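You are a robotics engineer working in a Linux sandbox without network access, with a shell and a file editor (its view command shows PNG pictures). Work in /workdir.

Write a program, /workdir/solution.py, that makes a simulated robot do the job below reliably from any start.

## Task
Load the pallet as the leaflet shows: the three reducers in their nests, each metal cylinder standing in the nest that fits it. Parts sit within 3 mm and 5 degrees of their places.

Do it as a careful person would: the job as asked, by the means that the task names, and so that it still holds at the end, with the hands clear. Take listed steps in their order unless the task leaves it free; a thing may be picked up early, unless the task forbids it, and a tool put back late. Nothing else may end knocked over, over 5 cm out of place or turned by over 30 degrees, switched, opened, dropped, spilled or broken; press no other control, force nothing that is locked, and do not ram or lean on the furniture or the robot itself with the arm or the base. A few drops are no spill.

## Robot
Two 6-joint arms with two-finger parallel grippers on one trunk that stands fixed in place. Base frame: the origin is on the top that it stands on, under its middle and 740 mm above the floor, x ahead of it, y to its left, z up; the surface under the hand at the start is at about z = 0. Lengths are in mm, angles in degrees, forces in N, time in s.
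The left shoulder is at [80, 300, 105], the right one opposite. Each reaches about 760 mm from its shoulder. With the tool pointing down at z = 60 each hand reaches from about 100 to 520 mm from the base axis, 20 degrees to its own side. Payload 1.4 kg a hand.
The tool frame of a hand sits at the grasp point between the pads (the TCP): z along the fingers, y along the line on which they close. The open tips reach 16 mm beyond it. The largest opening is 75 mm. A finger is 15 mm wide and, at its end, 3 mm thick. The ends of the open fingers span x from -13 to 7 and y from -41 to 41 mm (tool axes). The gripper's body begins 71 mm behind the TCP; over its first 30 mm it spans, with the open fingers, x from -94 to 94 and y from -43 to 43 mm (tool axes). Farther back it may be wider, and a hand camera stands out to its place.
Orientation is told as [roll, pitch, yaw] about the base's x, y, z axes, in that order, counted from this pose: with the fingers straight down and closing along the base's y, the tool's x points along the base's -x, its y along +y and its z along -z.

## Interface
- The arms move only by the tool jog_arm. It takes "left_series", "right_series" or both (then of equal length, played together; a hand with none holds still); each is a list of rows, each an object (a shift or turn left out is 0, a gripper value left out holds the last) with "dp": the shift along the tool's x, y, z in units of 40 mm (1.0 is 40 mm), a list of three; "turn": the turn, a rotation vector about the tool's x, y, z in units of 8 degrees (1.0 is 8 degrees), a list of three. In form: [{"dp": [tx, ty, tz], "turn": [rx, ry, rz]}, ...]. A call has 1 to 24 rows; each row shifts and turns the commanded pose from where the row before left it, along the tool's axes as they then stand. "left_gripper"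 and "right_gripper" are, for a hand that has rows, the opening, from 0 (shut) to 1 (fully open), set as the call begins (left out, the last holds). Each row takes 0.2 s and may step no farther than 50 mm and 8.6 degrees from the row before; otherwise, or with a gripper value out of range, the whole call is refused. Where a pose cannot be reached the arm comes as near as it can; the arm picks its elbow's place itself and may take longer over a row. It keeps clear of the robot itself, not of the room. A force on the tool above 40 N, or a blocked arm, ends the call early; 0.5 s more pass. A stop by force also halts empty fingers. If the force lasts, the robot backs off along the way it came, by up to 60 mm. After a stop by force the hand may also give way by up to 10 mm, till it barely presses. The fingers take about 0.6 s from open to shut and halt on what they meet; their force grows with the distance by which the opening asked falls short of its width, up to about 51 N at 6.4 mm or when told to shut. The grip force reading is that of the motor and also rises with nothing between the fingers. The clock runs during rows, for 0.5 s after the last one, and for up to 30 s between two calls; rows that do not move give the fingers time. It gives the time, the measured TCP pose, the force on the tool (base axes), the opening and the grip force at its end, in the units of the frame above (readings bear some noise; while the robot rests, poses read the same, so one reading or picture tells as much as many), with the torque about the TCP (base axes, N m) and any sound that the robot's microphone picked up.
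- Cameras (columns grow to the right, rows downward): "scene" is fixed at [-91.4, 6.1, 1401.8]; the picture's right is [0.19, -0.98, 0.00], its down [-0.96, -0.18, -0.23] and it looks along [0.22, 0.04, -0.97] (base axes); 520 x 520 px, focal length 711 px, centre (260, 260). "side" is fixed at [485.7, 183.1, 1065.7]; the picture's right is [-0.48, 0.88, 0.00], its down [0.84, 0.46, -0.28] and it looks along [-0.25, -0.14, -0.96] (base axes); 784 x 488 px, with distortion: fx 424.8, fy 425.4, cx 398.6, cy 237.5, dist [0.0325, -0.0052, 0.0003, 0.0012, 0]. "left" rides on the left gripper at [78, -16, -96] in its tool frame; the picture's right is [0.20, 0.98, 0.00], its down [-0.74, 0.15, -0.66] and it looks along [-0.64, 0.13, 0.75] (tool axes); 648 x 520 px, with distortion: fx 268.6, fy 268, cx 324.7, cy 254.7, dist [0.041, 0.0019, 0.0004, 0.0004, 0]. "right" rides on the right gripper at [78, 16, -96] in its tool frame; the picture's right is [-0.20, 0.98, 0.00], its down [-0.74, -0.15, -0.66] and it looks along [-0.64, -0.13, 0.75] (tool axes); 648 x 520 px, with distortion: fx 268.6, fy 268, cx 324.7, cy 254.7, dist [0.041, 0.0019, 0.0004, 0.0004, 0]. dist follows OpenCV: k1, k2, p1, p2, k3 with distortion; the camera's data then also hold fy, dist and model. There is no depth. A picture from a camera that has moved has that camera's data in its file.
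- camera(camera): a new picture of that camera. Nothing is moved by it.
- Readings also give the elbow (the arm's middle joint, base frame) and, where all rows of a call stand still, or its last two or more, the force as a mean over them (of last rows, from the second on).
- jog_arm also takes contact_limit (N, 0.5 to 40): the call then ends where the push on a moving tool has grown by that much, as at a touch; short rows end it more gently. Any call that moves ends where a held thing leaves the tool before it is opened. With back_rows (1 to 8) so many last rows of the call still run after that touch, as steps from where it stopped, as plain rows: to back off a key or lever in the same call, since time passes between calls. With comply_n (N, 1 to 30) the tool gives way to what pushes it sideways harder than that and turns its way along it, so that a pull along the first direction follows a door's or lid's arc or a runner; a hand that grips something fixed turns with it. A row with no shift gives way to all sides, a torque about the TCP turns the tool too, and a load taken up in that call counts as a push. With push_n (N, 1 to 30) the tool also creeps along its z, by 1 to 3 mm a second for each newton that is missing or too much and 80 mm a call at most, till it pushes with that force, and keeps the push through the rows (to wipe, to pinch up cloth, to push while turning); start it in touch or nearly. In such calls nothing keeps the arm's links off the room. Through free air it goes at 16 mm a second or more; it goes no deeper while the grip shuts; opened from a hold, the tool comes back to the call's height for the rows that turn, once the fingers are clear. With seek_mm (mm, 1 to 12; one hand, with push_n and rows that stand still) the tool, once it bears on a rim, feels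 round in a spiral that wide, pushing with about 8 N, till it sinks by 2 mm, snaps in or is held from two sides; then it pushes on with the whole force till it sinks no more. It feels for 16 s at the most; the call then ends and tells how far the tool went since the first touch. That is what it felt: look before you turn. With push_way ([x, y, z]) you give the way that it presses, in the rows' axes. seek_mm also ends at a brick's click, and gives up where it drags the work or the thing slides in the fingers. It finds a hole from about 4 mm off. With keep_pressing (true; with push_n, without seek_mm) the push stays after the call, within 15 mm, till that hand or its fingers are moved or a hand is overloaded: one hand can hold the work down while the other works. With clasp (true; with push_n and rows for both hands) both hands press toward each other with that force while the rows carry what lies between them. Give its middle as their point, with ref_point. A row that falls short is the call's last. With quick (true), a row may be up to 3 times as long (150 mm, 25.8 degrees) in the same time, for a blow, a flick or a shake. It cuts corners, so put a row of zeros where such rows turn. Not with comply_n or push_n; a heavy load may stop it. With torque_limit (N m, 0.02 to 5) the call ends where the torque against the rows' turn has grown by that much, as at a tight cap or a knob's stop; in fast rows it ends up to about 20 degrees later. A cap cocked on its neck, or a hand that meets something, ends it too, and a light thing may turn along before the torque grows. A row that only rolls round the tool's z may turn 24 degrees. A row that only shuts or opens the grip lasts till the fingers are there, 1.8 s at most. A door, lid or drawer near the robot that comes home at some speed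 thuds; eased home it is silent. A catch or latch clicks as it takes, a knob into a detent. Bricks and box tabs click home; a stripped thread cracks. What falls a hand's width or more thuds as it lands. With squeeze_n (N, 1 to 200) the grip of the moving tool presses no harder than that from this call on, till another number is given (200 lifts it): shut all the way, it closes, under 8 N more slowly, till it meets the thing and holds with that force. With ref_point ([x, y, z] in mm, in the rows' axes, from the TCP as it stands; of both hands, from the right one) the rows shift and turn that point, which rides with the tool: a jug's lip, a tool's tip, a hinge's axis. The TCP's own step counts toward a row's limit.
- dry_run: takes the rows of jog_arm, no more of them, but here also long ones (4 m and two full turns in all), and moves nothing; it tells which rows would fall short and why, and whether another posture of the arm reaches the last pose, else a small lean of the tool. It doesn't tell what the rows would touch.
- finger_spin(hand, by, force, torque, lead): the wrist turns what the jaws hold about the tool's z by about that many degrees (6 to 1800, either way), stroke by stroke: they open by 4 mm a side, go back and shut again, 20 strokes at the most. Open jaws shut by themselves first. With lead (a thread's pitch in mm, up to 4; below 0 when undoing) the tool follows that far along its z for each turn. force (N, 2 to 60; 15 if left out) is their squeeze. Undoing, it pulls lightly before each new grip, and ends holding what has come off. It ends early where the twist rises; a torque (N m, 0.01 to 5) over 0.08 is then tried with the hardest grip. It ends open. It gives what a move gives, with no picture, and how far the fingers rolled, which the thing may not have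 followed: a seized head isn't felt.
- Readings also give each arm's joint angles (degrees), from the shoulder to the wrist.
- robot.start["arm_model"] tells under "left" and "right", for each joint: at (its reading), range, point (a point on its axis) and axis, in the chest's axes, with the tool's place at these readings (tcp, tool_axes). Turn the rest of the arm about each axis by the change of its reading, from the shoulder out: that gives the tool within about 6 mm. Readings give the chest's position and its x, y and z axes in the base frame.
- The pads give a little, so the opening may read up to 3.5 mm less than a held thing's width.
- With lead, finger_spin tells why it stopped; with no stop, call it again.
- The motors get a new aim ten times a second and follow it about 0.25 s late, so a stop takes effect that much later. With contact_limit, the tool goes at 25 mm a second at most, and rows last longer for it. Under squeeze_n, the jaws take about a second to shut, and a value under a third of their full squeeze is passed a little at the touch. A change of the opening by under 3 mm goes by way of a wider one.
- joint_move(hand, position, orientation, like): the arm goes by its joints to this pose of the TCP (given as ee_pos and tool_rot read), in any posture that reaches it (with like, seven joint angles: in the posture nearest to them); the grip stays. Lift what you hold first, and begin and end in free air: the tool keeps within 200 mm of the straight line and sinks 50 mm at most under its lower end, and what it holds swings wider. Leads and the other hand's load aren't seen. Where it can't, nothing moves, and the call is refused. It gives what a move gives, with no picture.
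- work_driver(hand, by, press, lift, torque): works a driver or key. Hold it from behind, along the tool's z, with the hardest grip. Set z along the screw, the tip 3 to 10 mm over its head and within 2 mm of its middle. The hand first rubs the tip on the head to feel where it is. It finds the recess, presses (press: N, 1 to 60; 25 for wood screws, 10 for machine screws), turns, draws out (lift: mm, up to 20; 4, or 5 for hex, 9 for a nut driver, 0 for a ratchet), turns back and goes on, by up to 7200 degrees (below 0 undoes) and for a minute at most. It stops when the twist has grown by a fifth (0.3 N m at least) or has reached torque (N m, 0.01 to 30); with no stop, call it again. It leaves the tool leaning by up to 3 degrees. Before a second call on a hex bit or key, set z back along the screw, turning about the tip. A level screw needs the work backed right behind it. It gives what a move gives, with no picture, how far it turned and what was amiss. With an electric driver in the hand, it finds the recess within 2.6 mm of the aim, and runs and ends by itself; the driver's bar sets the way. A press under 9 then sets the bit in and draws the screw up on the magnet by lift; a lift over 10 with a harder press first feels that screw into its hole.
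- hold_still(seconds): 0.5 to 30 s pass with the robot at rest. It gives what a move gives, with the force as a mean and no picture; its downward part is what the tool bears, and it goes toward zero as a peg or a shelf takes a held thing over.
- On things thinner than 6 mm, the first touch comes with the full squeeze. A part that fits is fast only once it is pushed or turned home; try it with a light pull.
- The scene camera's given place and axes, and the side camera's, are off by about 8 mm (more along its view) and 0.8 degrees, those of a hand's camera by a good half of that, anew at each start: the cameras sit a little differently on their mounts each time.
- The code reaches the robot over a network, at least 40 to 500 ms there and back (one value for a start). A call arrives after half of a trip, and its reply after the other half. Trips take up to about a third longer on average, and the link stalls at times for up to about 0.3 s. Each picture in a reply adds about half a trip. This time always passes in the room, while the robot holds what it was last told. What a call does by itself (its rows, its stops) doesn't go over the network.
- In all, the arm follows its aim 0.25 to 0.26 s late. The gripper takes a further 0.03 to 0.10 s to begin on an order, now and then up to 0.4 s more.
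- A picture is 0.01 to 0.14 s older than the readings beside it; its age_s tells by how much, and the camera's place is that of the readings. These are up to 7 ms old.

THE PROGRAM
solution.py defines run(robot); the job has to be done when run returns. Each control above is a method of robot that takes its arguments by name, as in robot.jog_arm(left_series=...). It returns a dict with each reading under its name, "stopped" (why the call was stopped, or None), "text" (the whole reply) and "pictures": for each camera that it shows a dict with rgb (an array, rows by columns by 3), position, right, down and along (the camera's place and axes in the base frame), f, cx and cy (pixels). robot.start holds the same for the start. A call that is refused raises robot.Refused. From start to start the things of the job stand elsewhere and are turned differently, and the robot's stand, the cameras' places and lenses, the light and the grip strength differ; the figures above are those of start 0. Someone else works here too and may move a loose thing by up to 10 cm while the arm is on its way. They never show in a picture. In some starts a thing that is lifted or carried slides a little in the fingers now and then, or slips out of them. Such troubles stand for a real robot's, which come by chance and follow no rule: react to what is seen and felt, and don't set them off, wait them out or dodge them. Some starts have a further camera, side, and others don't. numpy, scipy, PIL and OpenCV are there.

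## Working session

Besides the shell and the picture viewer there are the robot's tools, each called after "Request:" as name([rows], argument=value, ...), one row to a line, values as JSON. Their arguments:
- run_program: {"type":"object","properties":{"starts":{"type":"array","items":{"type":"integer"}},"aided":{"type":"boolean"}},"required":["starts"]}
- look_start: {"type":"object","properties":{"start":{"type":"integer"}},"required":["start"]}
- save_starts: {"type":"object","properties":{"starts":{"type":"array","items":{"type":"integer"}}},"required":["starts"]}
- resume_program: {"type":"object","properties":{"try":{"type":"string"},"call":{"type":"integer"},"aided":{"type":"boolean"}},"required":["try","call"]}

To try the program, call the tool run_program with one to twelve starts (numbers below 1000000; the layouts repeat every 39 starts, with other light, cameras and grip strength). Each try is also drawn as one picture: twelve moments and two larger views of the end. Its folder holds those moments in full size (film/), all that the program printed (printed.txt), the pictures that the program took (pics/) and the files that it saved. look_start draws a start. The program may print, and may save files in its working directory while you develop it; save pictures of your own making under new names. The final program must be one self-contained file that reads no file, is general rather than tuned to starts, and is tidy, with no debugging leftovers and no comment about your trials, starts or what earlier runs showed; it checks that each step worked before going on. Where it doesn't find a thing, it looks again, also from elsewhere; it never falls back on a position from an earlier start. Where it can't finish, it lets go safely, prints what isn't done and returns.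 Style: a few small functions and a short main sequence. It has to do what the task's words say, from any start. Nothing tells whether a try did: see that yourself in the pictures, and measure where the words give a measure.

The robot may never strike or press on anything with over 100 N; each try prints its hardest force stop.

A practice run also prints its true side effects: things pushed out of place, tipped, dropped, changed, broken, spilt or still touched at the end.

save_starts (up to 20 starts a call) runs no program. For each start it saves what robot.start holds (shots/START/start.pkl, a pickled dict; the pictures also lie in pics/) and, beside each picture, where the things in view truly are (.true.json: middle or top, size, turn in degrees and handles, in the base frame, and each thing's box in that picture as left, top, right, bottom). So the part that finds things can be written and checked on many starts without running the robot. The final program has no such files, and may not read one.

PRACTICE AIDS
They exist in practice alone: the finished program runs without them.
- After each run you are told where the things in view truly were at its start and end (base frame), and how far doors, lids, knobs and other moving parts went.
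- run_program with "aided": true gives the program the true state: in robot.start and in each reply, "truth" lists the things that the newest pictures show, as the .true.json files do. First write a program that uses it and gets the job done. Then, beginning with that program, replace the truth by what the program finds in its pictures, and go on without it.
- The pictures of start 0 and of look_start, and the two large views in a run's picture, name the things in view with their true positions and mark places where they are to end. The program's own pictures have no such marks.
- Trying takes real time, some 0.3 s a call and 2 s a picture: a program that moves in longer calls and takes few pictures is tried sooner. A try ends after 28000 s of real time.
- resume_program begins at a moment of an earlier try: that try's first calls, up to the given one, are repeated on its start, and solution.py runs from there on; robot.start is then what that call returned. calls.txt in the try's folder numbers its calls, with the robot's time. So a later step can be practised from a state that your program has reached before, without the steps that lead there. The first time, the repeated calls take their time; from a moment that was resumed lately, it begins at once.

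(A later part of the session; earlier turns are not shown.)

```bash
cd /workdir && ls && wc -l src/*.py
```

```text
dev
pics
runs
shots
solution.py
src
start0
view
  123 src/10_geometry.py
  181 src/20_shapes.py
  143 src/30_view.py
  117 src/40_finding.py
  177 src/50_arm.py
  138 src/60_cell.py
  175 src/70_survey.py
  133 src/80_planning.py
  197 src/85_handling.py
  111 src/90_main.py
 1495 total
```

```bash
cd /workdir && cat src/10_geometry.py src/20_shapes.py src/30_view.py
```

```text
"""Loads the pallet as its leaflet shows.

Both hand cameras are first calibrated on the pallet's nests. Each part is then found by its outline and
colour, gripped, lined up over its nest by sight, lowered in and checked. Lengths are in mm, angles in degrees.
"""
from contextlib import suppress
from copy import copy
from dataclasses import dataclass
from functools import partial
from itertools import product

import cv2
import numpy as np
from scipy.ndimage import map_coordinates, maximum_filter
from scipy.optimize import least_squares
from scipy.spatial.distance import cdist
from scipy.spatial.transform import Rotation

inv, norm = np.linalg.inv, np.linalg.norm


# ---------------------------------------------------------------- poses

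def pose(position=(0, 0, 0), turn=(0, 0, 0)):
    """The 4 x 4 pose with this position and rotation vector."""
    result = np.eye(4)
    result[:3, :3] = cv2.Rodrigues(np.radians(np.asarray(turn, float)))[0]
    result[:3, 3] = position
    return result


def flat_pose(x, y, yaw=0.0, z=0.0):
    return pose((x, y, z), (0, 0, yaw))


def rotation_vector(frame):
    return Rotation.from_matrix(frame[:3, :3]).as_rotvec(degrees=True)


def apply(frame, points):
    return np.asarray(points) @ frame[:3, :3].T + frame[:3, 3]


def bearing(vector):
    return np.degrees(np.arctan2(vector[1], vector[0]))


def unit(vectors):
    return vectors / (norm(vectors, axis=-1, keepdims=True) + 1e-9)


def lean(frame):
    """How far a frame's z is from pointing up."""
    return np.degrees(np.arccos(np.clip(frame[2, 2], -1, 1)))


def pointing(position, axis):
    """The pose whose z is this axis and whose y is level."""
    return pose(position, (0, 0, bearing(axis))) @ pose(turn=(0, np.degrees(np.arccos(np.clip(axis[2], -1, 1))), 0))


# ---------------------------------------------------------------- the arms' kinematics

SIDES = {"left": 1, "right": -1}
FINGERS_DOWN = np.diag([-1.0, 1, -1, 1])
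LOWEST = np.array([-148, -88, 2, -88, 2, -118.0])
HIGHEST = np.array([173, 118, 175, 88, 178, 118.0])
SHOULDER_OUT, UPPER_ARM, FOREARM, WRIST_DROP = 20.0, 264.0, (245.0, 60.0), 74.0
WRIST_IN_TOOL = np.array([-44.0, 0, -166.3])


def arm_base(side):
    return np.array([60.0, 300.0 * SIDES[side], 105.0])


def tool_pose(position, yaw, tilt):
    """Fingers down, turned by yaw, and leaning so that they point ahead by tilt."""
    return pose(position, (0, 0, yaw)) @ pose(turn=(0, -tilt, 0)) @ FINGERS_DOWN


def links(side, joints):
    """The frames of shoulder, elbow, forearm's end, wrist and tool."""
    sign = SIDES[side]
    shoulder = pose(arm_base(side), (0, 0, -sign * joints[0])) @ pose((SHOULDER_OUT, 0, 0), (0, joints[1], 0))
    elbow = shoulder @ pose((0, 0, UPPER_ARM), (0, joints[2] - 90, 0))
    forearm = elbow @ pose((FOREARM[0], 0, FOREARM[1]), (0, joints[3] - 90, 0))
    wrist = forearm @ pose((0, 0, -WRIST_DROP), (sign * (joints[4] - 90), 0, 0))
    tool = wrist @ pose(turn=(0, 0, sign * joints[5])) @ FINGERS_DOWN @ pose(-WRIST_IN_TOOL)
    return shoulder, elbow, forearm, wrist, tool


def forward(side, joints):
    return links(side, joints)[-1]


def inverse(side, tool):
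    """The joint angles for a tool pose; they are NaN where it is too far away."""
    sign = SIDES[side]
    wrist = apply(tool, WRIST_IN_TOOL) - arm_base(side)
    swing = bearing(wrist)
    in_plane = flat_pose(0, 0, -swing) @ tool
    pitch, sway = np.arctan2(-in_plane[0, 2], -in_plane[2, 2]), np.degrees(np.arcsin(in_plane[1, 2]))
    roll = bearing((pose(turn=(-sway, 0, 0)) @ pose(turn=(0, -np.degrees(pitch), 0)) @ in_plane @ FINGERS_DOWN)[:, 0])
    out = norm(wrist[:2]) - SHOULDER_OUT + WRIST_DROP * np.sin(pitch)
    up = wrist[2] + WRIST_DROP * np.cos(pitch)
    forearm = np.hypot(*FOREARM)
    cosine = (out ** 2 + up ** 2 - UPPER_ARM ** 2 - forearm ** 2) / (2 * UPPER_ARM * forearm)
    if abs(cosine) > 1:
        return np.full(6, np.nan)
    bend = np.arccos(cosine)
    shoulder = np.degrees(np.arctan2(out, up) - np.arctan2(forearm * np.sin(bend), UPPER_ARM + forearm * cosine))
    elbow = np.degrees(bend + np.arctan2(FOREARM[1], FOREARM[0]))
    return np.array([-sign * swing, shoulder, elbow, np.degrees(pitch) + 180 - shoulder - elbow,
                     90 + sign * sway, sign * roll])


def joint_room(joints):
    """How far the joints are from their stops and the elbow from being straight; negative if out of reach."""
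    if np.isnan(joints).any():
        return -90.0
    return min((joints - LOWEST).min(), (HIGHEST - joints).min(), (joints[2] - 24) / 2)


# ---------------------------------------------------------------- the things of the job
# A tube is (x, y, inner radius, outer radius, bottom, top) in its thing's frame, whose origin is on the table.
# An outline is an array of edge points, each with its place, its tangent and the way out of the material.

UP = np.array([0, 0, 1.0])
PLATE_TOP, NEST_TOP, NEST_BORE, NEST_RADIUS, CHAMFER = 14.0, 32.0, 25.7, 33.4, 2.0
PLATE_LENGTH, PLATE_WIDTH, BAR_WIDTH, BAR_TOP = 385.0, 109.4, 24.0, 32.0
NESTS = {letter: np.array([-116.5 + 83 * i, 8.0, PLATE_TOP]) for i, letter in enumerate("ABCD")}
BAR, YELLOW = np.array([(BAR_WIDTH / 2 - PLATE_LENGTH / 2, y, BAR_TOP) for y in (-45, 0, 45)]), (35, 62)
BARREL = 25.0       # radius of a reducer's narrow end
SIDE_GRIP = 40.0    # the fingers' angle to a part's axis from which on they hold it from the side
LEAFLET_WIDTH, LEAFLET_DEPTH, LEAFLET_HEIGHT, LEAFLET_LEAN = 420.0, 193.0, 265.0, 138.0


@dataclass(frozen=True)
class Part:
    name: str
    nest: str
    radius: float
    height: float
    rim: float           # how high the rim of its hole is above the plate
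    hue: tuple = None    # from, to; None for grey metal
    bore: float = 0.0    # radius of a reducer's hole

    @property
    def opening(self):
        return min(2 * self.radius + 22, OPEN)

    @property
    def body(self):
        """The length of its widest stretch, which for a reducer is the flange, and the height of that one's middle."""
        length = self.height - self.rim if self.bore else self.height
        return length, self.height - length / 2

    def grip(self, tilt):
        """The pose of the tool that holds this part. From above, the finger tips stay clear of the rim when it is
        seated; from the side, they stay clear of the table when it lies; from below, they stay clear of a flange."""
        sine, cosine = np.sin(np.radians(tilt)), np.cos(np.radians(tilt))
        if abs(tilt) < SIDE_GRIP:
            tip = (max(self.rim + (2 if self.bore else 4), self.height - 30) + 6 * abs(sine)) * UP
        elif abs(tilt) < 130:
            past = min(self.radius - 6, 10) / abs(sine)
            tip = (past * sine, 0, self.height - min(self.body[0] / 2, 16) - past * cosine)
        else:
            tip = (6 * sine, 0, 12)
        return tool_pose(tip, 0, tilt) @ pose(-FINGER_TIP)

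    def ends_up(self, frame):
        """The poses that look like frame: a cylinder is the same either way round."""
        return [frame] if self.bore else [frame, self.turned_over(frame)]

    def turned_over(self, frame):
        return frame @ pose(2 * self.body[1] * UP, (0, 180, 0))

    def outline(self, eye):
        return silhouette(self.tubes, eye)

    def all_edges(self, eye):
        return silhouette(self.tubes, eye, since=0)

    def rims(self, count=8):
        return np.concatenate([circle(z * UP, self.radius, count=count)[:, 0] for z in (0, self.height)])

    @property
    def tubes(self):
        top, radius, bore = self.height, self.radius, self.bore
        if bore:
            return np.array([(0, 0, bore, BARREL - 1, 0, 1), (0, 0, bore, BARREL, 1, self.rim),
                             (0, 0, bore, radius, self.rim, top - CHAMFER), (0, 0, bore + CHAMFER, radius, top - CHAMFER, top)])
        return np.array([(0, 0, 0, radius - 1, 0, 1), (0, 0, 0, radius, 1, top - 1), (0, 0, 0, radius - 1, top - 1, top)])

    @property
    def seated_tubes(self):
        x, y, z = NESTS[self.nest]
        return self.tubes + (x, y, 0, 0, z, z)


# In the order of the leaflet's steps; nest A is the one beside the yellow bar.
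PARTS = [Part("blue reducer", "A", 29, 32, rim=18, hue=(195, 250), bore=20.7),
         Part("red reducer", "B", 29, 32, rim=18, hue=(-20, 12), bore=13.2),
         Part("green reducer", "D", 29, 32, rim=18, hue=(105, 170), bore=16.7),
         Part("steel cylinder", "A", 20, 58, rim=32),
         Part("copper cylinder", "B", 12.5, 75, rim=32, hue=(10, 32)),
         Part("aluminium cylinder", "C", 25, 70, rim=18),
         Part("brass cylinder", "D", 16, 65, rim=32, hue=(32, 62))]
NEST_TUBES = np.array([(x, y, NEST_BORE + widened, NEST_RADIUS, bottom, top) for x, y, _ in NESTS.values()
                       for widened, bottom, top in ((0, PLATE_TOP, NEST_TOP - CHAMFER),
                                                    (CHAMFER, NEST_TOP - CHAMFER, NEST_TOP))])


def circle(centre, radius, outward=(1, 1), count=48, span=360):
    """A level arc around the x axis' direction; outward gives the way out as (radial, up)."""
    angles = np.radians((np.arange(count) + 0.5) / count * span - span / 2)
    radial = np.c_[np.cos(angles), np.sin(angles), np.zeros(count)]
    return np.stack([centre + radius * radial, np.cross(UP, radial), outward[0] * radial + outward[1] * UP], 1)


def segment(start, end, outward, count):
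    start, end = np.array(start, float), np.array(end, float)
    places = start + (np.arange(count)[:, None] + 0.5) / count * (end - start)
    return np.stack(np.broadcast_arrays(places, unit(end - start), np.array(outward, float)), 1)


def crosses(points, eye, tubes, since=0.0):
    """Which lines from these points to the eye pass through a tube; since < 0 prolongs them behind the points."""
    x, y, inner, outer, bottom, top = np.reshape(tubes, (-1, 6)).T[:, :, None]
    dx, dy, dz = (eye - points).T + 1e-9
    x, y = points[:, 0] - x, points[:, 1] - y
    ends = (bottom - points[:, 2]) / dz, (top - points[:, 2]) / dz
    first, last = np.maximum(np.minimum(*ends), since), np.minimum(np.maximum(*ends), 1)
    nearest = np.clip(-(x * dx + y * dy) / (dx ** 2 + dy ** 2), first, last)
    at_first, at_last, least = (np.hypot(x + t * dx, y + t * dy) for t in (first, last, nearest))
    return ((first < last) & (least < outer) & (np.maximum(at_first, at_last) > inner)).any(0)


def silhouette(tubes, eye, since=-1.0):
    """The edges at which these tubes stand out against the background; with since = 0, all their visible edges."""
    edges = []
    for x, y, inner, outer, bottom, top in tubes:
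        for radius, outward in ((outer, 1), (inner, -1))[:2 if inner else 1]:
            edges += [circle((x, y, bottom), radius, (outward, -1)), circle((x, y, top), radius, (outward, 1))]
        to_eye = eye[:2] - (x, y)
        if norm(to_eye) > outer and top - bottom > 5:
            for turn in np.array([-1, 1]) * np.arccos(outer / norm(to_eye)) + np.radians(bearing(to_eye)):
                out = np.array([np.cos(turn), np.sin(turn), 0])
                edges.append(segment(outer * out + (x, y, bottom), outer * out + (x, y, top), out, int(top - bottom) // 4))
    edges = np.concatenate(edges)
    return edges[~crosses(edges[:, 0] + 0.05 * edges[:, 2], eye, tubes, since)]


def exposed(edges, eye, load):
    """Those of these edges that neither the nests nor the parts in them hide."""
    tubes = np.concatenate([NEST_TUBES] + [part.seated_tubes for part in load])
    return edges[~crosses(edges[:, 0] + 0.05 * edges[:, 2] + 0.1 * UP, eye, tubes)]


def seated_outline(eye, part, load):
    """The outline of what stands out of a part's nest, in the pallet's frame."""
    tubes = part.seated_tubes[-2:] * (1, 1, 0, 1, 1, 1)
    return exposed(silhouette(tubes, eye), eye, load)


def pallet_outline(eye, load=()):
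    """The nests with the reducers in them, the plate's far edges and the bar's foot; the plate is the brighter side."""
    end, half, bar = PLATE_LENGTH / 2, PLATE_WIDTH / 2, BAR_WIDTH - PLATE_LENGTH / 2
    edges = [silhouette(NEST_TUBES, eye)] + [seated_outline(eye, part, []) for part in load if part.bore]
    for y in (-half, half):
        if eye[1] * np.sign(y) < half:
            edges.append(segment((bar, y, PLATE_TOP), (end, y, PLATE_TOP), (0, -np.sign(y), 0), 40))
    if eye[0] < end:
        edges.append(segment((end, -half, PLATE_TOP), (end, half, PLATE_TOP), (-1, 0, 0), 12))
    if eye[0] > bar:
        edges.append(segment((bar, -half, PLATE_TOP), (bar, half, PLATE_TOP), (1, 0, 0), 12))
    return exposed(np.concatenate(edges), eye, load)


# The finger's cross-sections in the tool frame: z, x of its front edge, thickness. Its back edge is straight.
FINGER_BACK, FINGER_TIP, OPEN = 7.7, np.array([2.0, 0, 16]), 75.0
FINGER = np.array([(12.3, -7.2, 1.8), (6.3, -12.9, 2.9), (-3.7, -20.8, 4.6), (-13.7, -27.4, 6.3), (-28.7, -37.7, 12.2),
                   (-52, -68, 24), (-71, -94, 24)])
GRIPPER_BODY = np.array([(x, y, z) for x in (-94, -60, -25, 10) for y in (-45, -15, 15, 45) for z in (-69, -105)])
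# The robot's camera post with its foot, and the arms' feet.
FIXTURES = np.array([(0, 0, 0, 52, 0, 110), (0, 0, 0, 28, 0, 900), (60, 300, 0, 48, 0, 150), (60, -300, 0, 48, 0, 150)])


def finger_corners(width, sign):
    """The four corners of each cross-section of one finger."""
    return np.array([[(x, sign * (width / 2 + y), z) for x in (FINGER_BACK, front) for y in (0, thickness)]
                     for z, front, thickness in FINGER])


def finger_outline(width):
    edges = []
    for sign in (-1, 1):
        corners = finger_corners(width, sign)
        edges.append(segment(corners[0, 0], corners[0, 1], (1, 0, 1), 3))
        for near, far in zip(corners[:4], corners[1:5]):
            edges += [segment(near[1], far[1], (0, sign, 0), 6), segment(near[2], far[2], (0, -sign, 0), 6)]
    return np.concatenate(edges)


# ---------------------------------------------------------------- pictures

@dataclass
class Fit:
    frame: np.ndarray     # the pose at which the outline lies on the picture's edges
    share: float          # how much of the visible outline found its edge
    count: int            # how many of its points did
    weight: np.ndarray    # information matrix of a small shift and turn of that pose


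def camera_pose(picture):
    frame = pose(picture["position"])
    axes = np.array([picture["right"], picture["down"], picture["along"]])
    frame[:3, :3] = Rotation.from_matrix(axes.T).as_matrix()
    return frame


class View:
    """An undistorted picture, the pose of its camera and a mask of what the robot itself hides in it."""

    def __init__(self, picture):
        self.focal = np.array([picture["f"], picture.get("fy", picture["f"])])
        self.centre = np.array([picture["cx"], picture["cy"]])
        matrix = np.array([[self.focal[0], 0, self.centre[0]], [0, self.focal[1], self.centre[1]], [0, 0, 1]])
        distortion = np.array(picture.get("dist", np.zeros(5)), float)
        rgb = np.asarray(picture["rgb"], np.float32)
        self.image = cv2.GaussianBlur(cv2.undistort(rgb, matrix, distortion), (0, 0), 0.6)
        inside = cv2.undistort(np.ones(rgb.shape[:2], np.uint8), matrix, distortion)
        self.hidden = 1 - cv2.erode(inside, np.ones((7, 7)), borderValue=0)
        self.pose = camera_pose(picture)

    @property
    def eye(self):
        return self.pose[:3, 3]

    def pixels(self, points):
        local = apply(inv(self.pose), points)
        depth = np.maximum(local[..., 2:], 1e-3)
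        return np.clip(local[..., :2] / depth * self.focal + self.centre, -1e4, 1e4)

    def sample(self, layer, pixels):
        """The layer's values at the nearest pixels; the picture's border stands for all beyond it."""
        index = np.rint(pixels).astype(int)
        return layer[index[..., 1].clip(0, layer.shape[0] - 1), index[..., 0].clip(0, layer.shape[1] - 1)]

    def shows(self, points):
        return self.sample(self.hidden, self.pixels(points)) == 0

    def hide(self, corners, margin=3):
        """Masks the convex body with these corners."""
        corners = np.reshape(corners, (-1, 3))
        corners = corners[apply(inv(self.pose), corners)[:, 2] > 15]
        if len(corners) > 2:
            hull = cv2.convexHull(self.pixels(corners).astype(np.int32))
            cv2.fillConvexPoly(self.hidden, hull, 1)
            cv2.polylines(self.hidden, [hull], True, 1, 2 * margin + 1)

    def project(self, edges):
        """Pixels and outward normals of an outline given in the base frame."""
        pixels = self.pixels(edges[..., 0, :])
        along = unit(self.pixels(edges[..., 0, :] + 0.1 * edges[..., 1, :]) - pixels)
        normals = along[..., ::-1] * (-1, 1)
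        outward = self.pixels(edges[..., 0, :] + 0.1 * edges[..., 2, :]) - pixels
        return pixels, normals * np.where((outward * normals).sum(-1, keepdims=True) < 0, -1, 1)

    def edge_field(self, blur):
        """Each pixel's edge direction as a doubled angle, near 1 in size on clean edges of any contrast."""
        shade = np.log(self.image + 25)
        gradient = cv2.Sobel(shade, -1, 1, 0, scale=1 / 8) + 1j * cv2.Sobel(shade, -1, 0, 1, scale=1 / 8)
        square = (gradient ** 2).mean(2)
        layers = cv2.GaussianBlur(np.dstack([square.real, square.imag, (abs(gradient) ** 2).mean(2)]), (0, 0), 1)
        field = cv2.GaussianBlur(layers[..., :2] / (layers[..., 2:] + 0.02 ** 2), (0, 0), blur)
        return (field[..., 0] + 1j * field[..., 1]) * (1 - self.hidden)

    def agreement(self, field, edges):
        """For each point of an outline, how well the picture's edges run along it, and whether it is in view."""
        pixels = self.pixels(edges[..., 0, :])
        along = unit(self.pixels(edges[..., 0, :] + edges[..., 1, :]) - pixels)
        agrees = -(self.sample(field, pixels) * (along[..., 0] - 1j * along[..., 1]) ** 2).real
        return agrees, self.sample(self.hidden, pixels) == 0

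    def search(self, outline, frame, pivot, ranges, blur):
        """The pose near frame at which the outline agrees best; ranges lists the shifts and turns about pivot to try."""
        changes = np.stack(np.meshgrid(*ranges), -1).reshape(-1, 6)
        frames = np.array([pivot @ pose(by[:3], by[3:]) @ inv(pivot) @ frame for by in changes])
        edges, field = outline(apply(inv(frame), self.eye)), self.edge_field(blur)
        return frames[np.argmax([self.agreement(field, placed(tried, edges))[0].sum() for tried in frames])]

    def nearest_edges(self, pixels, normals, reach, signed):
        """How far along each normal the best edge lies, and its contrast. Signed edges get brighter outward."""
        steps = np.arange(-reach - 1, reach + 1.1, 0.5)
        across = normals[:, None, None, ::-1] * (-1, 1) * np.arange(-2, 3)[:, None]
        places = pixels[:, None, None] + normals[:, None, None] * steps[:, None, None] + across
        profile = np.stack([map_coordinates(layer, [places[..., 1], places[..., 0]], order=1, mode="nearest").mean(2)
                            for layer in np.moveaxis(self.image, 2, 0)], -1)
        slope, steps = profile[:, 2:] - profile[:, :-2], steps[1:-1]
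        slope = slope.mean(2) if signed else norm(slope, axis=2) / np.sqrt(3)
        peaks = (slope[:, 1:-1] >= slope[:, :-2]) & (slope[:, 1:-1] >= slope[:, 2:])
        best = np.argmax(peaks * slope[:, 1:-1] * np.exp(-(steps[1:-1] / reach) ** 2), 1) + 1
        before, peak, after = (slope[np.arange(len(best)), best + i] for i in (-1, 0, 1))
        shift = np.clip((before - after) / np.minimum(before - 2 * peak + after, -1e-6) / 4, -0.5, 0.5)
        return steps[best] + shift, peak * peaks.any(1)

    def fit(self, outline, frame, doubt, pivot=None, reaches=(6, 4, 3, 2, 2), signed=False, in_front=()):
        """Moves a thing from frame till its outline lies on the picture's edges.

        outline gives the edges for an eye in the thing's frame. doubt tells how far frame may be off, as shifts
        along and turns about the axes of pivot. in_front lists tubes in the base frame that may hide it.
        """
        pivot = frame if pivot is None else pivot
        doubt, change = np.array(doubt, float), np.zeros(6)

        def moved(by):
            return pivot @ pose(by[:3], by[3:]) @ inv(pivot) @ frame

        for reach in reaches:
            local = outline(apply(inv(moved(change)), self.eye))
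            edges = placed(moved(change), local)
            pixels, normals = self.project(edges)
            seen = (self.sample(self.hidden, pixels) == 0) & ~crosses(edges[:, 0], self.eye, in_front)
            if seen.sum() < 12:
                return Fit(frame, 0.0, 0, np.zeros((6, 6)))
            points, pixels, normals = local[seen, 0], pixels[seen], normals[seen]
            offsets, contrast = self.nearest_edges(pixels, normals, reach, signed)
            slopes = np.stack([((self.pixels(apply(moved(change + 0.01 * step), points)) - pixels) * normals).sum(1)
                               for step in np.eye(6)], 1) / 0.01
            step, misses = np.zeros(6), offsets
            for scale in np.geomspace(reach, max(reach / 5, 0.5), 6):
                weights = np.clip((contrast - 2) / 6, 0, 1) / (1 + (misses / scale) ** 2) ** 2 / max(scale, 0.7) ** 2
                weight = slopes.T * weights @ slopes
                step = np.linalg.solve(weight + np.diag(doubt ** -2), slopes.T @ (weights * offsets) - change / doubt ** 2)
                misses = offsets - slopes @ step
            change += step
        found = (abs(misses) < 0.8) & (contrast > 3)
        return Fit(moved(change), found.mean(), found.sum(), weight)


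def placed(frame, edges):
    result = edges @ frame[:3, :3].T
    result[..., 0, :] += frame[:3, 3]
    return result
```

```bash
cd /workdir && cat src/40_finding.py src/50_arm.py src/60_cell.py
```

```text
# ---------------------------------------------------------------- finding things on the table

CELL = 5.0
TABLE = np.stack(np.meshgrid(np.arange(-60, 760, CELL), np.arange(-800, 800, CELL), 0, indexing="ij"), -1)[:, :, 0]


def sketch(radius, length, bore):
    """The main edges of a round thing about its middle, for an eye on its +x and +z side."""
    end = length / 2 * UP
    edges = [circle(end, radius, count=16), circle(-end, radius, count=8, span=160)]
    edges += [segment((0, y, 0) - end, (0, y, 0) + end, UP, int(length) // 10) for y in (-radius, radius)]
    return np.concatenate(edges + [circle(end, bore, count=12)] * (bore > 0))


def facing(view, middles, axes, vectors):
    """Copies of these vectors, one for each middle, with their z along its axis and with x and z facing the camera."""
    to_eye = view.eye - middles
    z = axes * np.sign((axes * to_eye).sum(1, keepdims=True))
    y = unit(np.cross(z, to_eye))
    turns = np.array([np.cross(y, z), y, z], np.float32)
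    return np.moveaxis(np.tensordot(vectors.astype(np.float32), turns, 1), -2, 0)


def edge_score(view, edges, middles, axes=UP, blur=1.0):
    """How well the picture shows this sketch about each middle, from 0 to 1."""
    edges = facing(view, middles, axes, edges[:, :2])
    edges[:, :, 0] += middles[:, None]
    agrees, seen = view.agreement(view.edge_field(blur), edges)
    return np.maximum(agrees.sum(1) / np.maximum(seen.sum(1), 0.7 * seen.shape[1]), 0)


def coloured(view, hue):
    """Which pixels have a clear colour within this range of hues, or none if the range is None."""
    shade, saturation, _ = cv2.split(cv2.cvtColor(view.image + 5, cv2.COLOR_RGB2HSV))
    if hue is None:
        return saturation < 0.3
    return ((shade - hue[0]) % 360 < hue[1] - hue[0]) & (saturation > 0.35)


def best_match(pattern, yaws):
    """The best score and flat pose of a pattern of (layer over the table, points at which to read it)."""
    matches = []
    for yaw in yaws:
        score = sum(np.roll(layer, -np.rint(shift[:2] / CELL).astype(int), (0, 1))
                    for layer, points in pattern for shift in apply(flat_pose(0, 0, yaw), points))
        matches.append((score.max(), *TABLE.reshape(-1, 3)[score.argmax(), :2], yaw))
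    score, *place = max(matches)
    return score, flat_pose(*place)


def guess_pallet(view):
    """Where a picture best shows four nests in a row with the yellow bar at their end; a full match scores 5.5."""
    rings = np.zeros(TABLE.shape[:2], np.float32)
    seen = view.shows(TABLE + NEST_TOP * UP)
    ring = sketch(NEST_RADIUS, NEST_TOP - PLATE_TOP, NEST_BORE + 1)
    rings[seen] = edge_score(view, ring, TABLE[seen] + (NEST_TOP + PLATE_TOP) / 2 * UP)
    yellow = view.sample(coloured(view, YELLOW), view.pixels(TABLE + BAR_TOP * UP)) & seen
    yellow = cv2.blur(maximum_filter(yellow.astype(np.float32), 3), (3, 3))
    return best_match([(maximum_filter(rings, 3), list(NESTS.values())), (yellow / 2, BAR)], range(0, 360, 3))


def find_leaflet(views):
    """The middle of the leaflet's foot: from all sides its leaning face is bright, and the room around it is dark."""
    pattern, half = [], LEAFLET_WIDTH / 2
    for z, inside, outside in ((0, [], np.linspace(-half, half, 12)), (8, np.linspace(8 - half, half - 8, 12), []),
                               *((z, [8 - half, 0, half - 8], [-8 - half, 8 + half]) for z in (30, 70, 110, 160))):
        pixels = [view.pixels(TABLE + z * UP) for view in views]
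        seen = np.array([view.sample(view.hidden, at) == 0 for view, at in zip(views, pixels)])
        shade = np.array([view.sample(np.log(view.image.min(2) + 25), at) for view, at in zip(views, pixels)])
        layer = ((shade - np.log(100)) * seen).sum(0) / (seen.sum(0) + 1)
        x = z * LEAFLET_LEAN / LEAFLET_HEIGHT if z else -8
        pattern += [(sign * layer, [(x, y, z) for y in ys]) for sign, ys in ((1, inside), (-1, outside)) if len(ys)]
    return best_match(pattern, range(-45, 46))[1]


def colour_score(view, part, middles, axes):
    """The share of a part's end and side that has its colour, were its body about each middle."""
    end = part.body[0] / 2 * UP
    points = [circle(end, (part.radius + part.bore) / 2, count=5)]
    points += [circle(share * end, part.radius, count=2, span=120) for share in (-0.5, 0.4)]
    pixels = view.pixels(facing(view, middles, axes, np.concatenate(points)[:, 0]) + middles[:, None])
    seen = view.sample(view.hidden, pixels) == 0
    return (view.sample(coloured(view, part.hue), pixels) & seen).sum(1) / np.maximum(seen.sum(1), 1)


def likeness(view, part, middles, axes=UP, blur=1.0):
    """How much the picture looks as if this part's body were about each middle, from 0 to 1."""
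    axes = np.broadcast_to(axes, middles.shape)
    score = colour_score(view, part, middles, axes)
    likely = score > 0.4
    score[likely] *= edge_score(view, sketch(part.radius, part.body[0], part.bore), middles[likely], axes[likely], blur)
    return score * likely


def find_standing(views, part, free):
    """The best score of a part that stands upright on a free spot of the table, and that spot."""
    total, weights = np.zeros(free.shape), np.full(free.shape, 0.2)
    for view in views:
        weight, score = np.zeros(free.shape), np.zeros(free.shape)
        weight[free] = view.sight(TABLE[free])
        score[weight > 0] = likeness(view, part, TABLE[weight > 0] + part.body[1] * UP)
        total += weight * (score + 2 * maximum_filter(score, 3)) / 3
        weights += weight
    return (total / weights).max(), TABLE.reshape(-1, 3)[(total / weights).argmax()]


def evidence(views, part, middles, axes, blur):
    """For each pose of a part's body, its mean likeness in those pictures that show it."""
    total, weights = np.zeros(len(middles)), np.full(len(middles), 0.2)
    for view in views:
        weight = view.sight(middles - 25 * UP)
        weights += weight
        for chunk in np.array_split(np.flatnonzero(weight), len(middles) // 40000 + 1):
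            total[chunk] += weight[chunk] * likeness(view, part, middles[chunk], axes[chunk], blur)
    return total / weights


# ---------------------------------------------------------------- moving an arm

FRICTION = np.array([0.45, 1.25, 1.2, 1.35, 1.2, 1.2])    # how far each joint trails its command
MOST_LAG, ROW_SHIFT, ROW_TURN = 5.0, 30.0, 5.5


class Trouble(Exception):
    """A step did not go as it should."""


class Arm:
    """One arm. Joint angles here are the true ones, that is the readings plus their calibrated offsets."""

    def __init__(self, robot, side):
        self.robot, self.side = robot, side
        self.offsets = np.zeros(6)
        self.lag = np.array([-FRICTION, FRICTION])    # command minus reading, after moving down and up
        self.empty_lag = self.lag
        self.read(robot.start)
        self.command = self.readings
        self.given_mount = inv(self.tool) @ camera_pose(robot.start["pictures"][side])
        self.mount = self.given_mount
        self.part = self.held = None                  # what it holds, and the pose of that in the tool frame
        self.first_view = HandView(robot.start["pictures"][side], self)

    @property
    def joints(self):
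        return self.readings + self.offsets

    @property
    def tool(self):
        return forward(self.side, self.joints)

    def read(self, reply):
        tool = pose(reply[self.side + "_ee_pos"])
        tool[:3, :3] = Rotation.from_euler("xyz", reply[self.side + "_tool_rot"], degrees=True).as_matrix()
        self.readings = inverse(self.side, tool @ FINGERS_DOWN)
        self.opening = reply[self.side + "_grip_width"]

    def holds(self, part):
        return 2 * (BARREL if part.bore else part.radius) - 5 < self.opening < 2 * part.radius + 2

    def release(self):
        """Forgets the held part, and gives it."""
        part, self.part, self.lag = self.part, None, self.empty_lag
        return part

    def series(self, commands):
        """The rows that lead from the commanded pose through these joint readings."""
        tools = [forward(self.side, joints) for joints in [self.command, *commands]]
        steps = [inv(before) @ after for before, after in zip(tools, tools[1:])]
        return {self.side + "_series": [{"dp": (step[:3, 3] / 40).tolist(), "turn": (rotation_vector(step) / 8).tolist()}
                                        for step in steps]}

    def allows(self, poses):
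        """Whether the arm would pass through these joint angles without shying away from the robot's body."""
        return "would fall short" not in self.robot.dry_run(**self.series(np.array(poses) - self.offsets))["text"]

    def rows_needed(self, start, goal):
        tools = [forward(self.side, joints) for joints in np.linspace(start, goal, 4)]
        steps = [inv(before) @ after for before, after in zip(tools, tools[1:])]
        return 3 * max(max(norm(step[:3, 3]) / ROW_SHIFT, norm(rotation_vector(step)) / ROW_TURN) for step in steps)

    def jog(self, commands):
        """Commands these joint readings, one row each where a row can step that far."""
        commands = [row for pair in zip([self.command] + commands, commands)
                    for row in np.linspace(*pair, int(self.rows_needed(*pair) / 1.4) + 2)[1:]]
        for first in range(0, len(commands), 24):
            reply = self.robot.jog_arm(**self.series(commands[first:first + 24]))
            self.command = commands[first:first + 24][-1]
            self.read(reply)
            stopped = reply["stopped"] or ("out of reach" in reply["text"] and "stopped short of its goal")
            if stopped:
                self.command_present_pose()
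            if self.part and not self.holds(self.part):
                raise Trouble(f"the {self.part.name} slipped out of the fingers")
            if stopped:
                raise Trouble(f"the {self.side} arm was {stopped}")

    def command_present_pose(self):
        """After a stop the commanded pose is unknown, so it is set anew."""
        self.command = self.readings + self.lag.mean(0)
        tool = forward(self.side, self.command)
        angles = Rotation.from_matrix((tool @ FINGERS_DOWN)[:3, :3]).as_euler("xyz", degrees=True)
        with suppress(self.robot.Refused):
            self.read(self.robot.joint_move(hand=self.side, position=tool[:3, 3].tolist(), orientation=angles.tolist(),
                                            like=np.insert(self.readings, 2, 0).tolist()))

    def set_opening(self, opening):
        self.read(self.robot.jog_arm(**{self.side + "_gripper": min(opening / OPEN, 1)},
                                     **{self.side + "_series": [{"dp": [0, 0, 0]}]}))

    def move(self, joints, pace=1.0, free=True):
        """Goes to these joint angles, leading each joint by its lag; in free air it learns the lags from its miss."""
        if self.room(joints) < 0:
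            raise Trouble(f"a pose is out of the {self.side} arm's reach")
        start, goal = self.readings, joints - self.offsets
        way = goal - start
        rising, moving, each = (way > 0).astype(int), np.tanh(abs(way) / 0.1), np.arange(6)
        rest = self.lag.mean(0)
        lead = rest + (self.lag[rising, each] - rest) * moving
        shares = np.linspace(0, 1, int(self.rows_needed(start, goal) / pace) + 3)[1:]
        self.jog([start + lead + way * share for share in shares] + [goal + lead, goal + rest])
        miss = np.clip(goal - self.readings, -2, 2) * moving * free
        self.lag[rising, each] += 0.9 * miss
        self.lag[1 - rising, each] += 0.3 * miss * (abs(way) > 0.5)
        self.lag = self.lag.clip(-MOST_LAG, MOST_LAG)

    def reach(self, joints, tolerance, pace=0.5):
        """Moves to these joint angles, and again while the tool misses its place by more than tolerance."""
        for _ in range(3):
            self.move(joints, pace)
            if norm((self.tool - forward(self.side, joints))[:3, 3]) < tolerance:
                break

    def room(self, joints):
        return joint_room(joints - self.offsets)

    def raised(self, tool, height):
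        """The joint angles for the tool that much higher, leaning outward as far as it must to get there."""
        position = tool[:3, 3]
        axis = unit(np.cross(position - arm_base(self.side), UP))
        for angle in range(0, 30, 4):
            joints = inverse(self.side, pose(position + height * UP, angle * axis) @ pose(-position) @ tool)
            if self.room(joints) > 3:
                break
        return joints

    def look(self):
        picture = self.robot.camera(camera=self.side)["pictures"][self.side]
        self.readings = inverse(self.side, camera_pose(picture) @ inv(self.given_mount))
        return HandView(picture, self)

    def sight(self, joints, points):
        """How well the camera would see these points from there, from 0 to 1."""
        view = copy(self.first_view)
        view.pose = forward(self.side, joints) @ self.mount
        return view.sight(points)

    def spheres(self, joints, opening, loaded=True):
        """Centres and radii of spheres that fill forearm, hand and what that holds."""
        _, elbow, forearm, wrist, tool = links(self.side, joints)
        fingers = np.concatenate([finger_corners(opening, sign) for sign in (-1, 1)])
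        hand = np.concatenate([np.linspace(fingers[:, :2], fingers[:, 2:], 5).reshape(-1, 3), GRIPPER_BODY,
                               [(x, y * (opening / 2 + 1), FINGER_TIP[2]) for x in (-4, FINGER_BACK) for y in (-1, 1)]])
        if self.part and loaded:
            hand = np.concatenate([hand, apply(self.held, self.part.rims())])
        stalk = np.linspace(self.mount[:3, 3], (-44, 0, -125), 4)
        return np.concatenate([np.c_[np.linspace(elbow[:3, 3], forearm[:3, 3], 5), np.full(5, 50)],
                               np.c_[apply(wrist, [(0, 0, 0), (45, 0, 0)]), (45, 45)],
                               np.c_[apply(tool, stalk), (22, 15, 15, 40)],
                               np.c_[apply(tool, hand), np.zeros(len(hand))]])


class HandView(View):
    def __init__(self, picture, arm):
        super().__init__(picture)
        self.arm, self.readings, self.opening, self.border = arm, arm.readings, arm.opening, self.hidden
        self.update()

    def update(self):
        """Places the camera, and masks the gripper, by the arm's present calibration."""
        self.tool = forward(self.arm.side, self.readings + self.arm.offsets)
        self.pose, self.hidden = self.tool @ self.arm.mount, self.border.copy()
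        for sign in (-1, 1):
            corners = apply(self.tool, finger_corners(self.opening, sign))
            for section in range(len(corners) - 1):
                self.hide(corners[section:section + 2])
        self.hide(apply(self.tool, GRIPPER_BODY))

    def sight(self, points):
        """How well the picture shows what stands at these points, from 0 to 1."""
        whole = self.shows(points[:, None] + [(0, 0, 60), (20, 0, 0), (-20, 0, 0), (0, 20, 0), (0, -20, 0)]).all(1)
        free = ~crosses(points + 20 * UP, self.eye, FIXTURES)
        return whole * free * np.clip((750 - norm(points - self.eye, axis=1)) / 520, 0, 1) ** 2


# ---------------------------------------------------------------- the workplace, and ways through it

PARKED = np.array([0, -42, 85, 82, 90, 0.0])
# Shoulder, elbow and wrist angles that hold the hand high, from near the arm's foot to far out.
FOLDED, HALFWAY, UNFOLDED = np.array([(-35, 110, 82.0), (-3, 94, 76), (26, 65, 70)])
SAFE_GAP = 20.0


def tucked(joints):
    return np.r_[joints[0], FOLDED, 90, joints[5]]


def box_gaps(points, frame, low, high):
    local = apply(inv(frame), points)
    return np.maximum(low - local, local - high).max(1)


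def balls(points, radius):
    return np.insert(np.reshape(points, (-1, 3)), 3, radius, axis=1)


class Cell:
    """The two arms and what is known of the things around them."""

    def __init__(self, robot):
        self.robot = robot
        self.arms = [Arm(robot, side) for side in SIDES]
        self.parked_spheres = {arm: arm.spheres(PARKED, OPEN) for arm in self.arms}
        self.pallet = self.leaflet = None
        self.places = {}     # the pose of each part that is not in a hand
        self.seated = []
        self.setbacks = 0    # troubles with the part in hand; the more, the more the grips are varied
        self.widths = dict.fromkeys(SIDES, 450.0)    # how far to either side the room is known to be free
        self.random = np.random.default_rng(0)

    def other(self, arm):
        return self.arms[self.arms[0] is arm]

    def nearest_arm(self, point):
        return self.arms[int(point[1] < 0)]

    def seat(self, part):
        return self.pallet @ pose(NESTS[part.nest])

    def own_nest(self, part):
        """A part, its nest and what is in that."""
        return [part, part.nest, *(other for other in self.seated if other.nest == part.nest)]

    def note(self, part, frame):
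        self.places[part] = frame
        side = self.nearest_arm(frame[:3, 3]).side
        self.widths[side] = max(self.widths[side], abs(frame[1, 3]) + 130)

    def tubes(self, but=()):
        """Upright tubes around the parts and nests."""
        tubes = []
        for part, frame in self.places.items():
            if part not in but:
                rims = apply(frame, part.rims())
                middle = rims.mean(0)[:2]
                tubes.append((*middle, 0, norm(rims[:, :2] - middle, axis=1).max(), rims[:, 2].min(), rims[:, 2].max()))
        if self.pallet is not None:
            tubes += [(*apply(self.pallet, nest)[:2], 0, NEST_RADIUS, PLATE_TOP, NEST_TOP)
                      for letter, nest in NESTS.items() if letter not in but]
        return np.reshape(tubes, (-1, 6))

    def gaps(self, spheres, but=()):
        """How far each sphere is from the nearest thing that stands in the room."""
        points = spheres[:, :3]
        gaps = [np.maximum(np.hypot(points[:, 0] - x, points[:, 1] - y) - radius, points[:, 2] - top)
                for x, y, _, radius, _, top in np.concatenate([FIXTURES, self.tubes(but)])]
        if self.pallet is not None:
            low = (-PLATE_LENGTH / 2, -PLATE_WIDTH / 2, -99)
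            gaps += [box_gaps(points, self.pallet, low, (x, PLATE_WIDTH / 2, z))
                     for x, z in ((PLATE_LENGTH / 2, PLATE_TOP), (BAR_WIDTH - PLATE_LENGTH / 2, BAR_TOP))]
        if self.leaflet is not None:
            half = LEAFLET_WIDTH / 2
            face = apply(inv(self.leaflet), points) @ unit(np.array([-LEAFLET_HEIGHT, 0, LEAFLET_LEAN]))
            box = box_gaps(points, self.leaflet, (0, -half, -99), (LEAFLET_DEPTH, half, LEAFLET_HEIGHT))
            gaps.append(np.maximum(face, box) - 5)
        return np.min(gaps, 0) - spheres[:, 3]

    def to_walls(self, points):
        return np.minimum(self.widths["left"] - points[:, 1], self.widths["right"] + points[:, 1])

    def clearance(self, arm, joints, opening=OPEN, but=(), loaded=True):
        """The least gap between the arm and anything else, the other arm being parked; the table may be a little nearer."""
        spheres = arm.spheres(joints, opening, loaded)
        other = self.parked_spheres[self.other(arm)]
        apart = cdist(spheres[:, :3], other[:, :3]) - spheres[:, 3:] - other[:, 3] - 45
        wall = self.to_walls(spheres) - spheres[:, 3]
        height = (spheres[:, 2] - spheres[:, 3]).min()
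        return min(self.gaps(spheres, but).min(), apart.min(), wall.min(), height + 5 * (height > 2))

    def travel(self, arm, goal):
        """Takes the raised hand to these joint angles; where the direct way is tight, it folds in first."""
        start = arm.joints

        def least_gap(stops):
            way = np.concatenate([np.linspace(*pair, 10)[1:] for pair in zip([start] + stops, stops)])
            return min(self.clearance(arm, joints, arm.opening) for joints in way)

        routes = [[goal], [tucked(start), goal], [tucked(goal), goal], [tucked(start), tucked(goal), goal]]
        route = max(routes, key=lambda stops: min(least_gap(stops), SAFE_GAP) - len(stops))
        if least_gap(route) < 0:
            raise Trouble(f"the {arm.side} arm has no free way")
        for joints in route:
            arm.move(joints)

    def park(self, arm):
        if abs(arm.joints - PARKED).max() > 8:
            self.travel(arm, PARKED)

    def look_around(self, arm, points, count, choice=300):
        """Pictures from those of many high poses that together show these points best."""
        self.park(self.other(arm))
        farthest, outward = (HALFWAY, -15) if self.leaflet is None else (UNFOLDED, -70)
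        draws = self.random.uniform((outward, 0, 60, -105), (70, 1, 120, 105), (choice, 4))
        poses = [np.r_[swing, FOLDED + (farthest - FOLDED) * out, sway, roll] for swing, out, sway, roll in draws]
        poses = [joints for joints in poses if self.clearance(arm, joints) > SAFE_GAP]
        sights = np.array([arm.sight(joints, points) for joints in poses])
        chosen, unseen = [], np.ones(len(points))
        for _ in range(count):
            best = np.argmax(sights @ unseen)
            chosen.append(poses[best])
            unseen *= 1 - 0.7 * sights[best]
            sights[best] = 0
        views = []
        while chosen:
            self.travel(arm, chosen.pop(np.argmin(norm(np.array(chosen) - arm.joints, axis=1))))
            views.append(arm.look())
        return views

    def fixed_views(self):
        return [View(self.robot.camera(camera=name)["pictures"][name])
                for name in self.robot.start["pictures"] if name not in SIDES]
```

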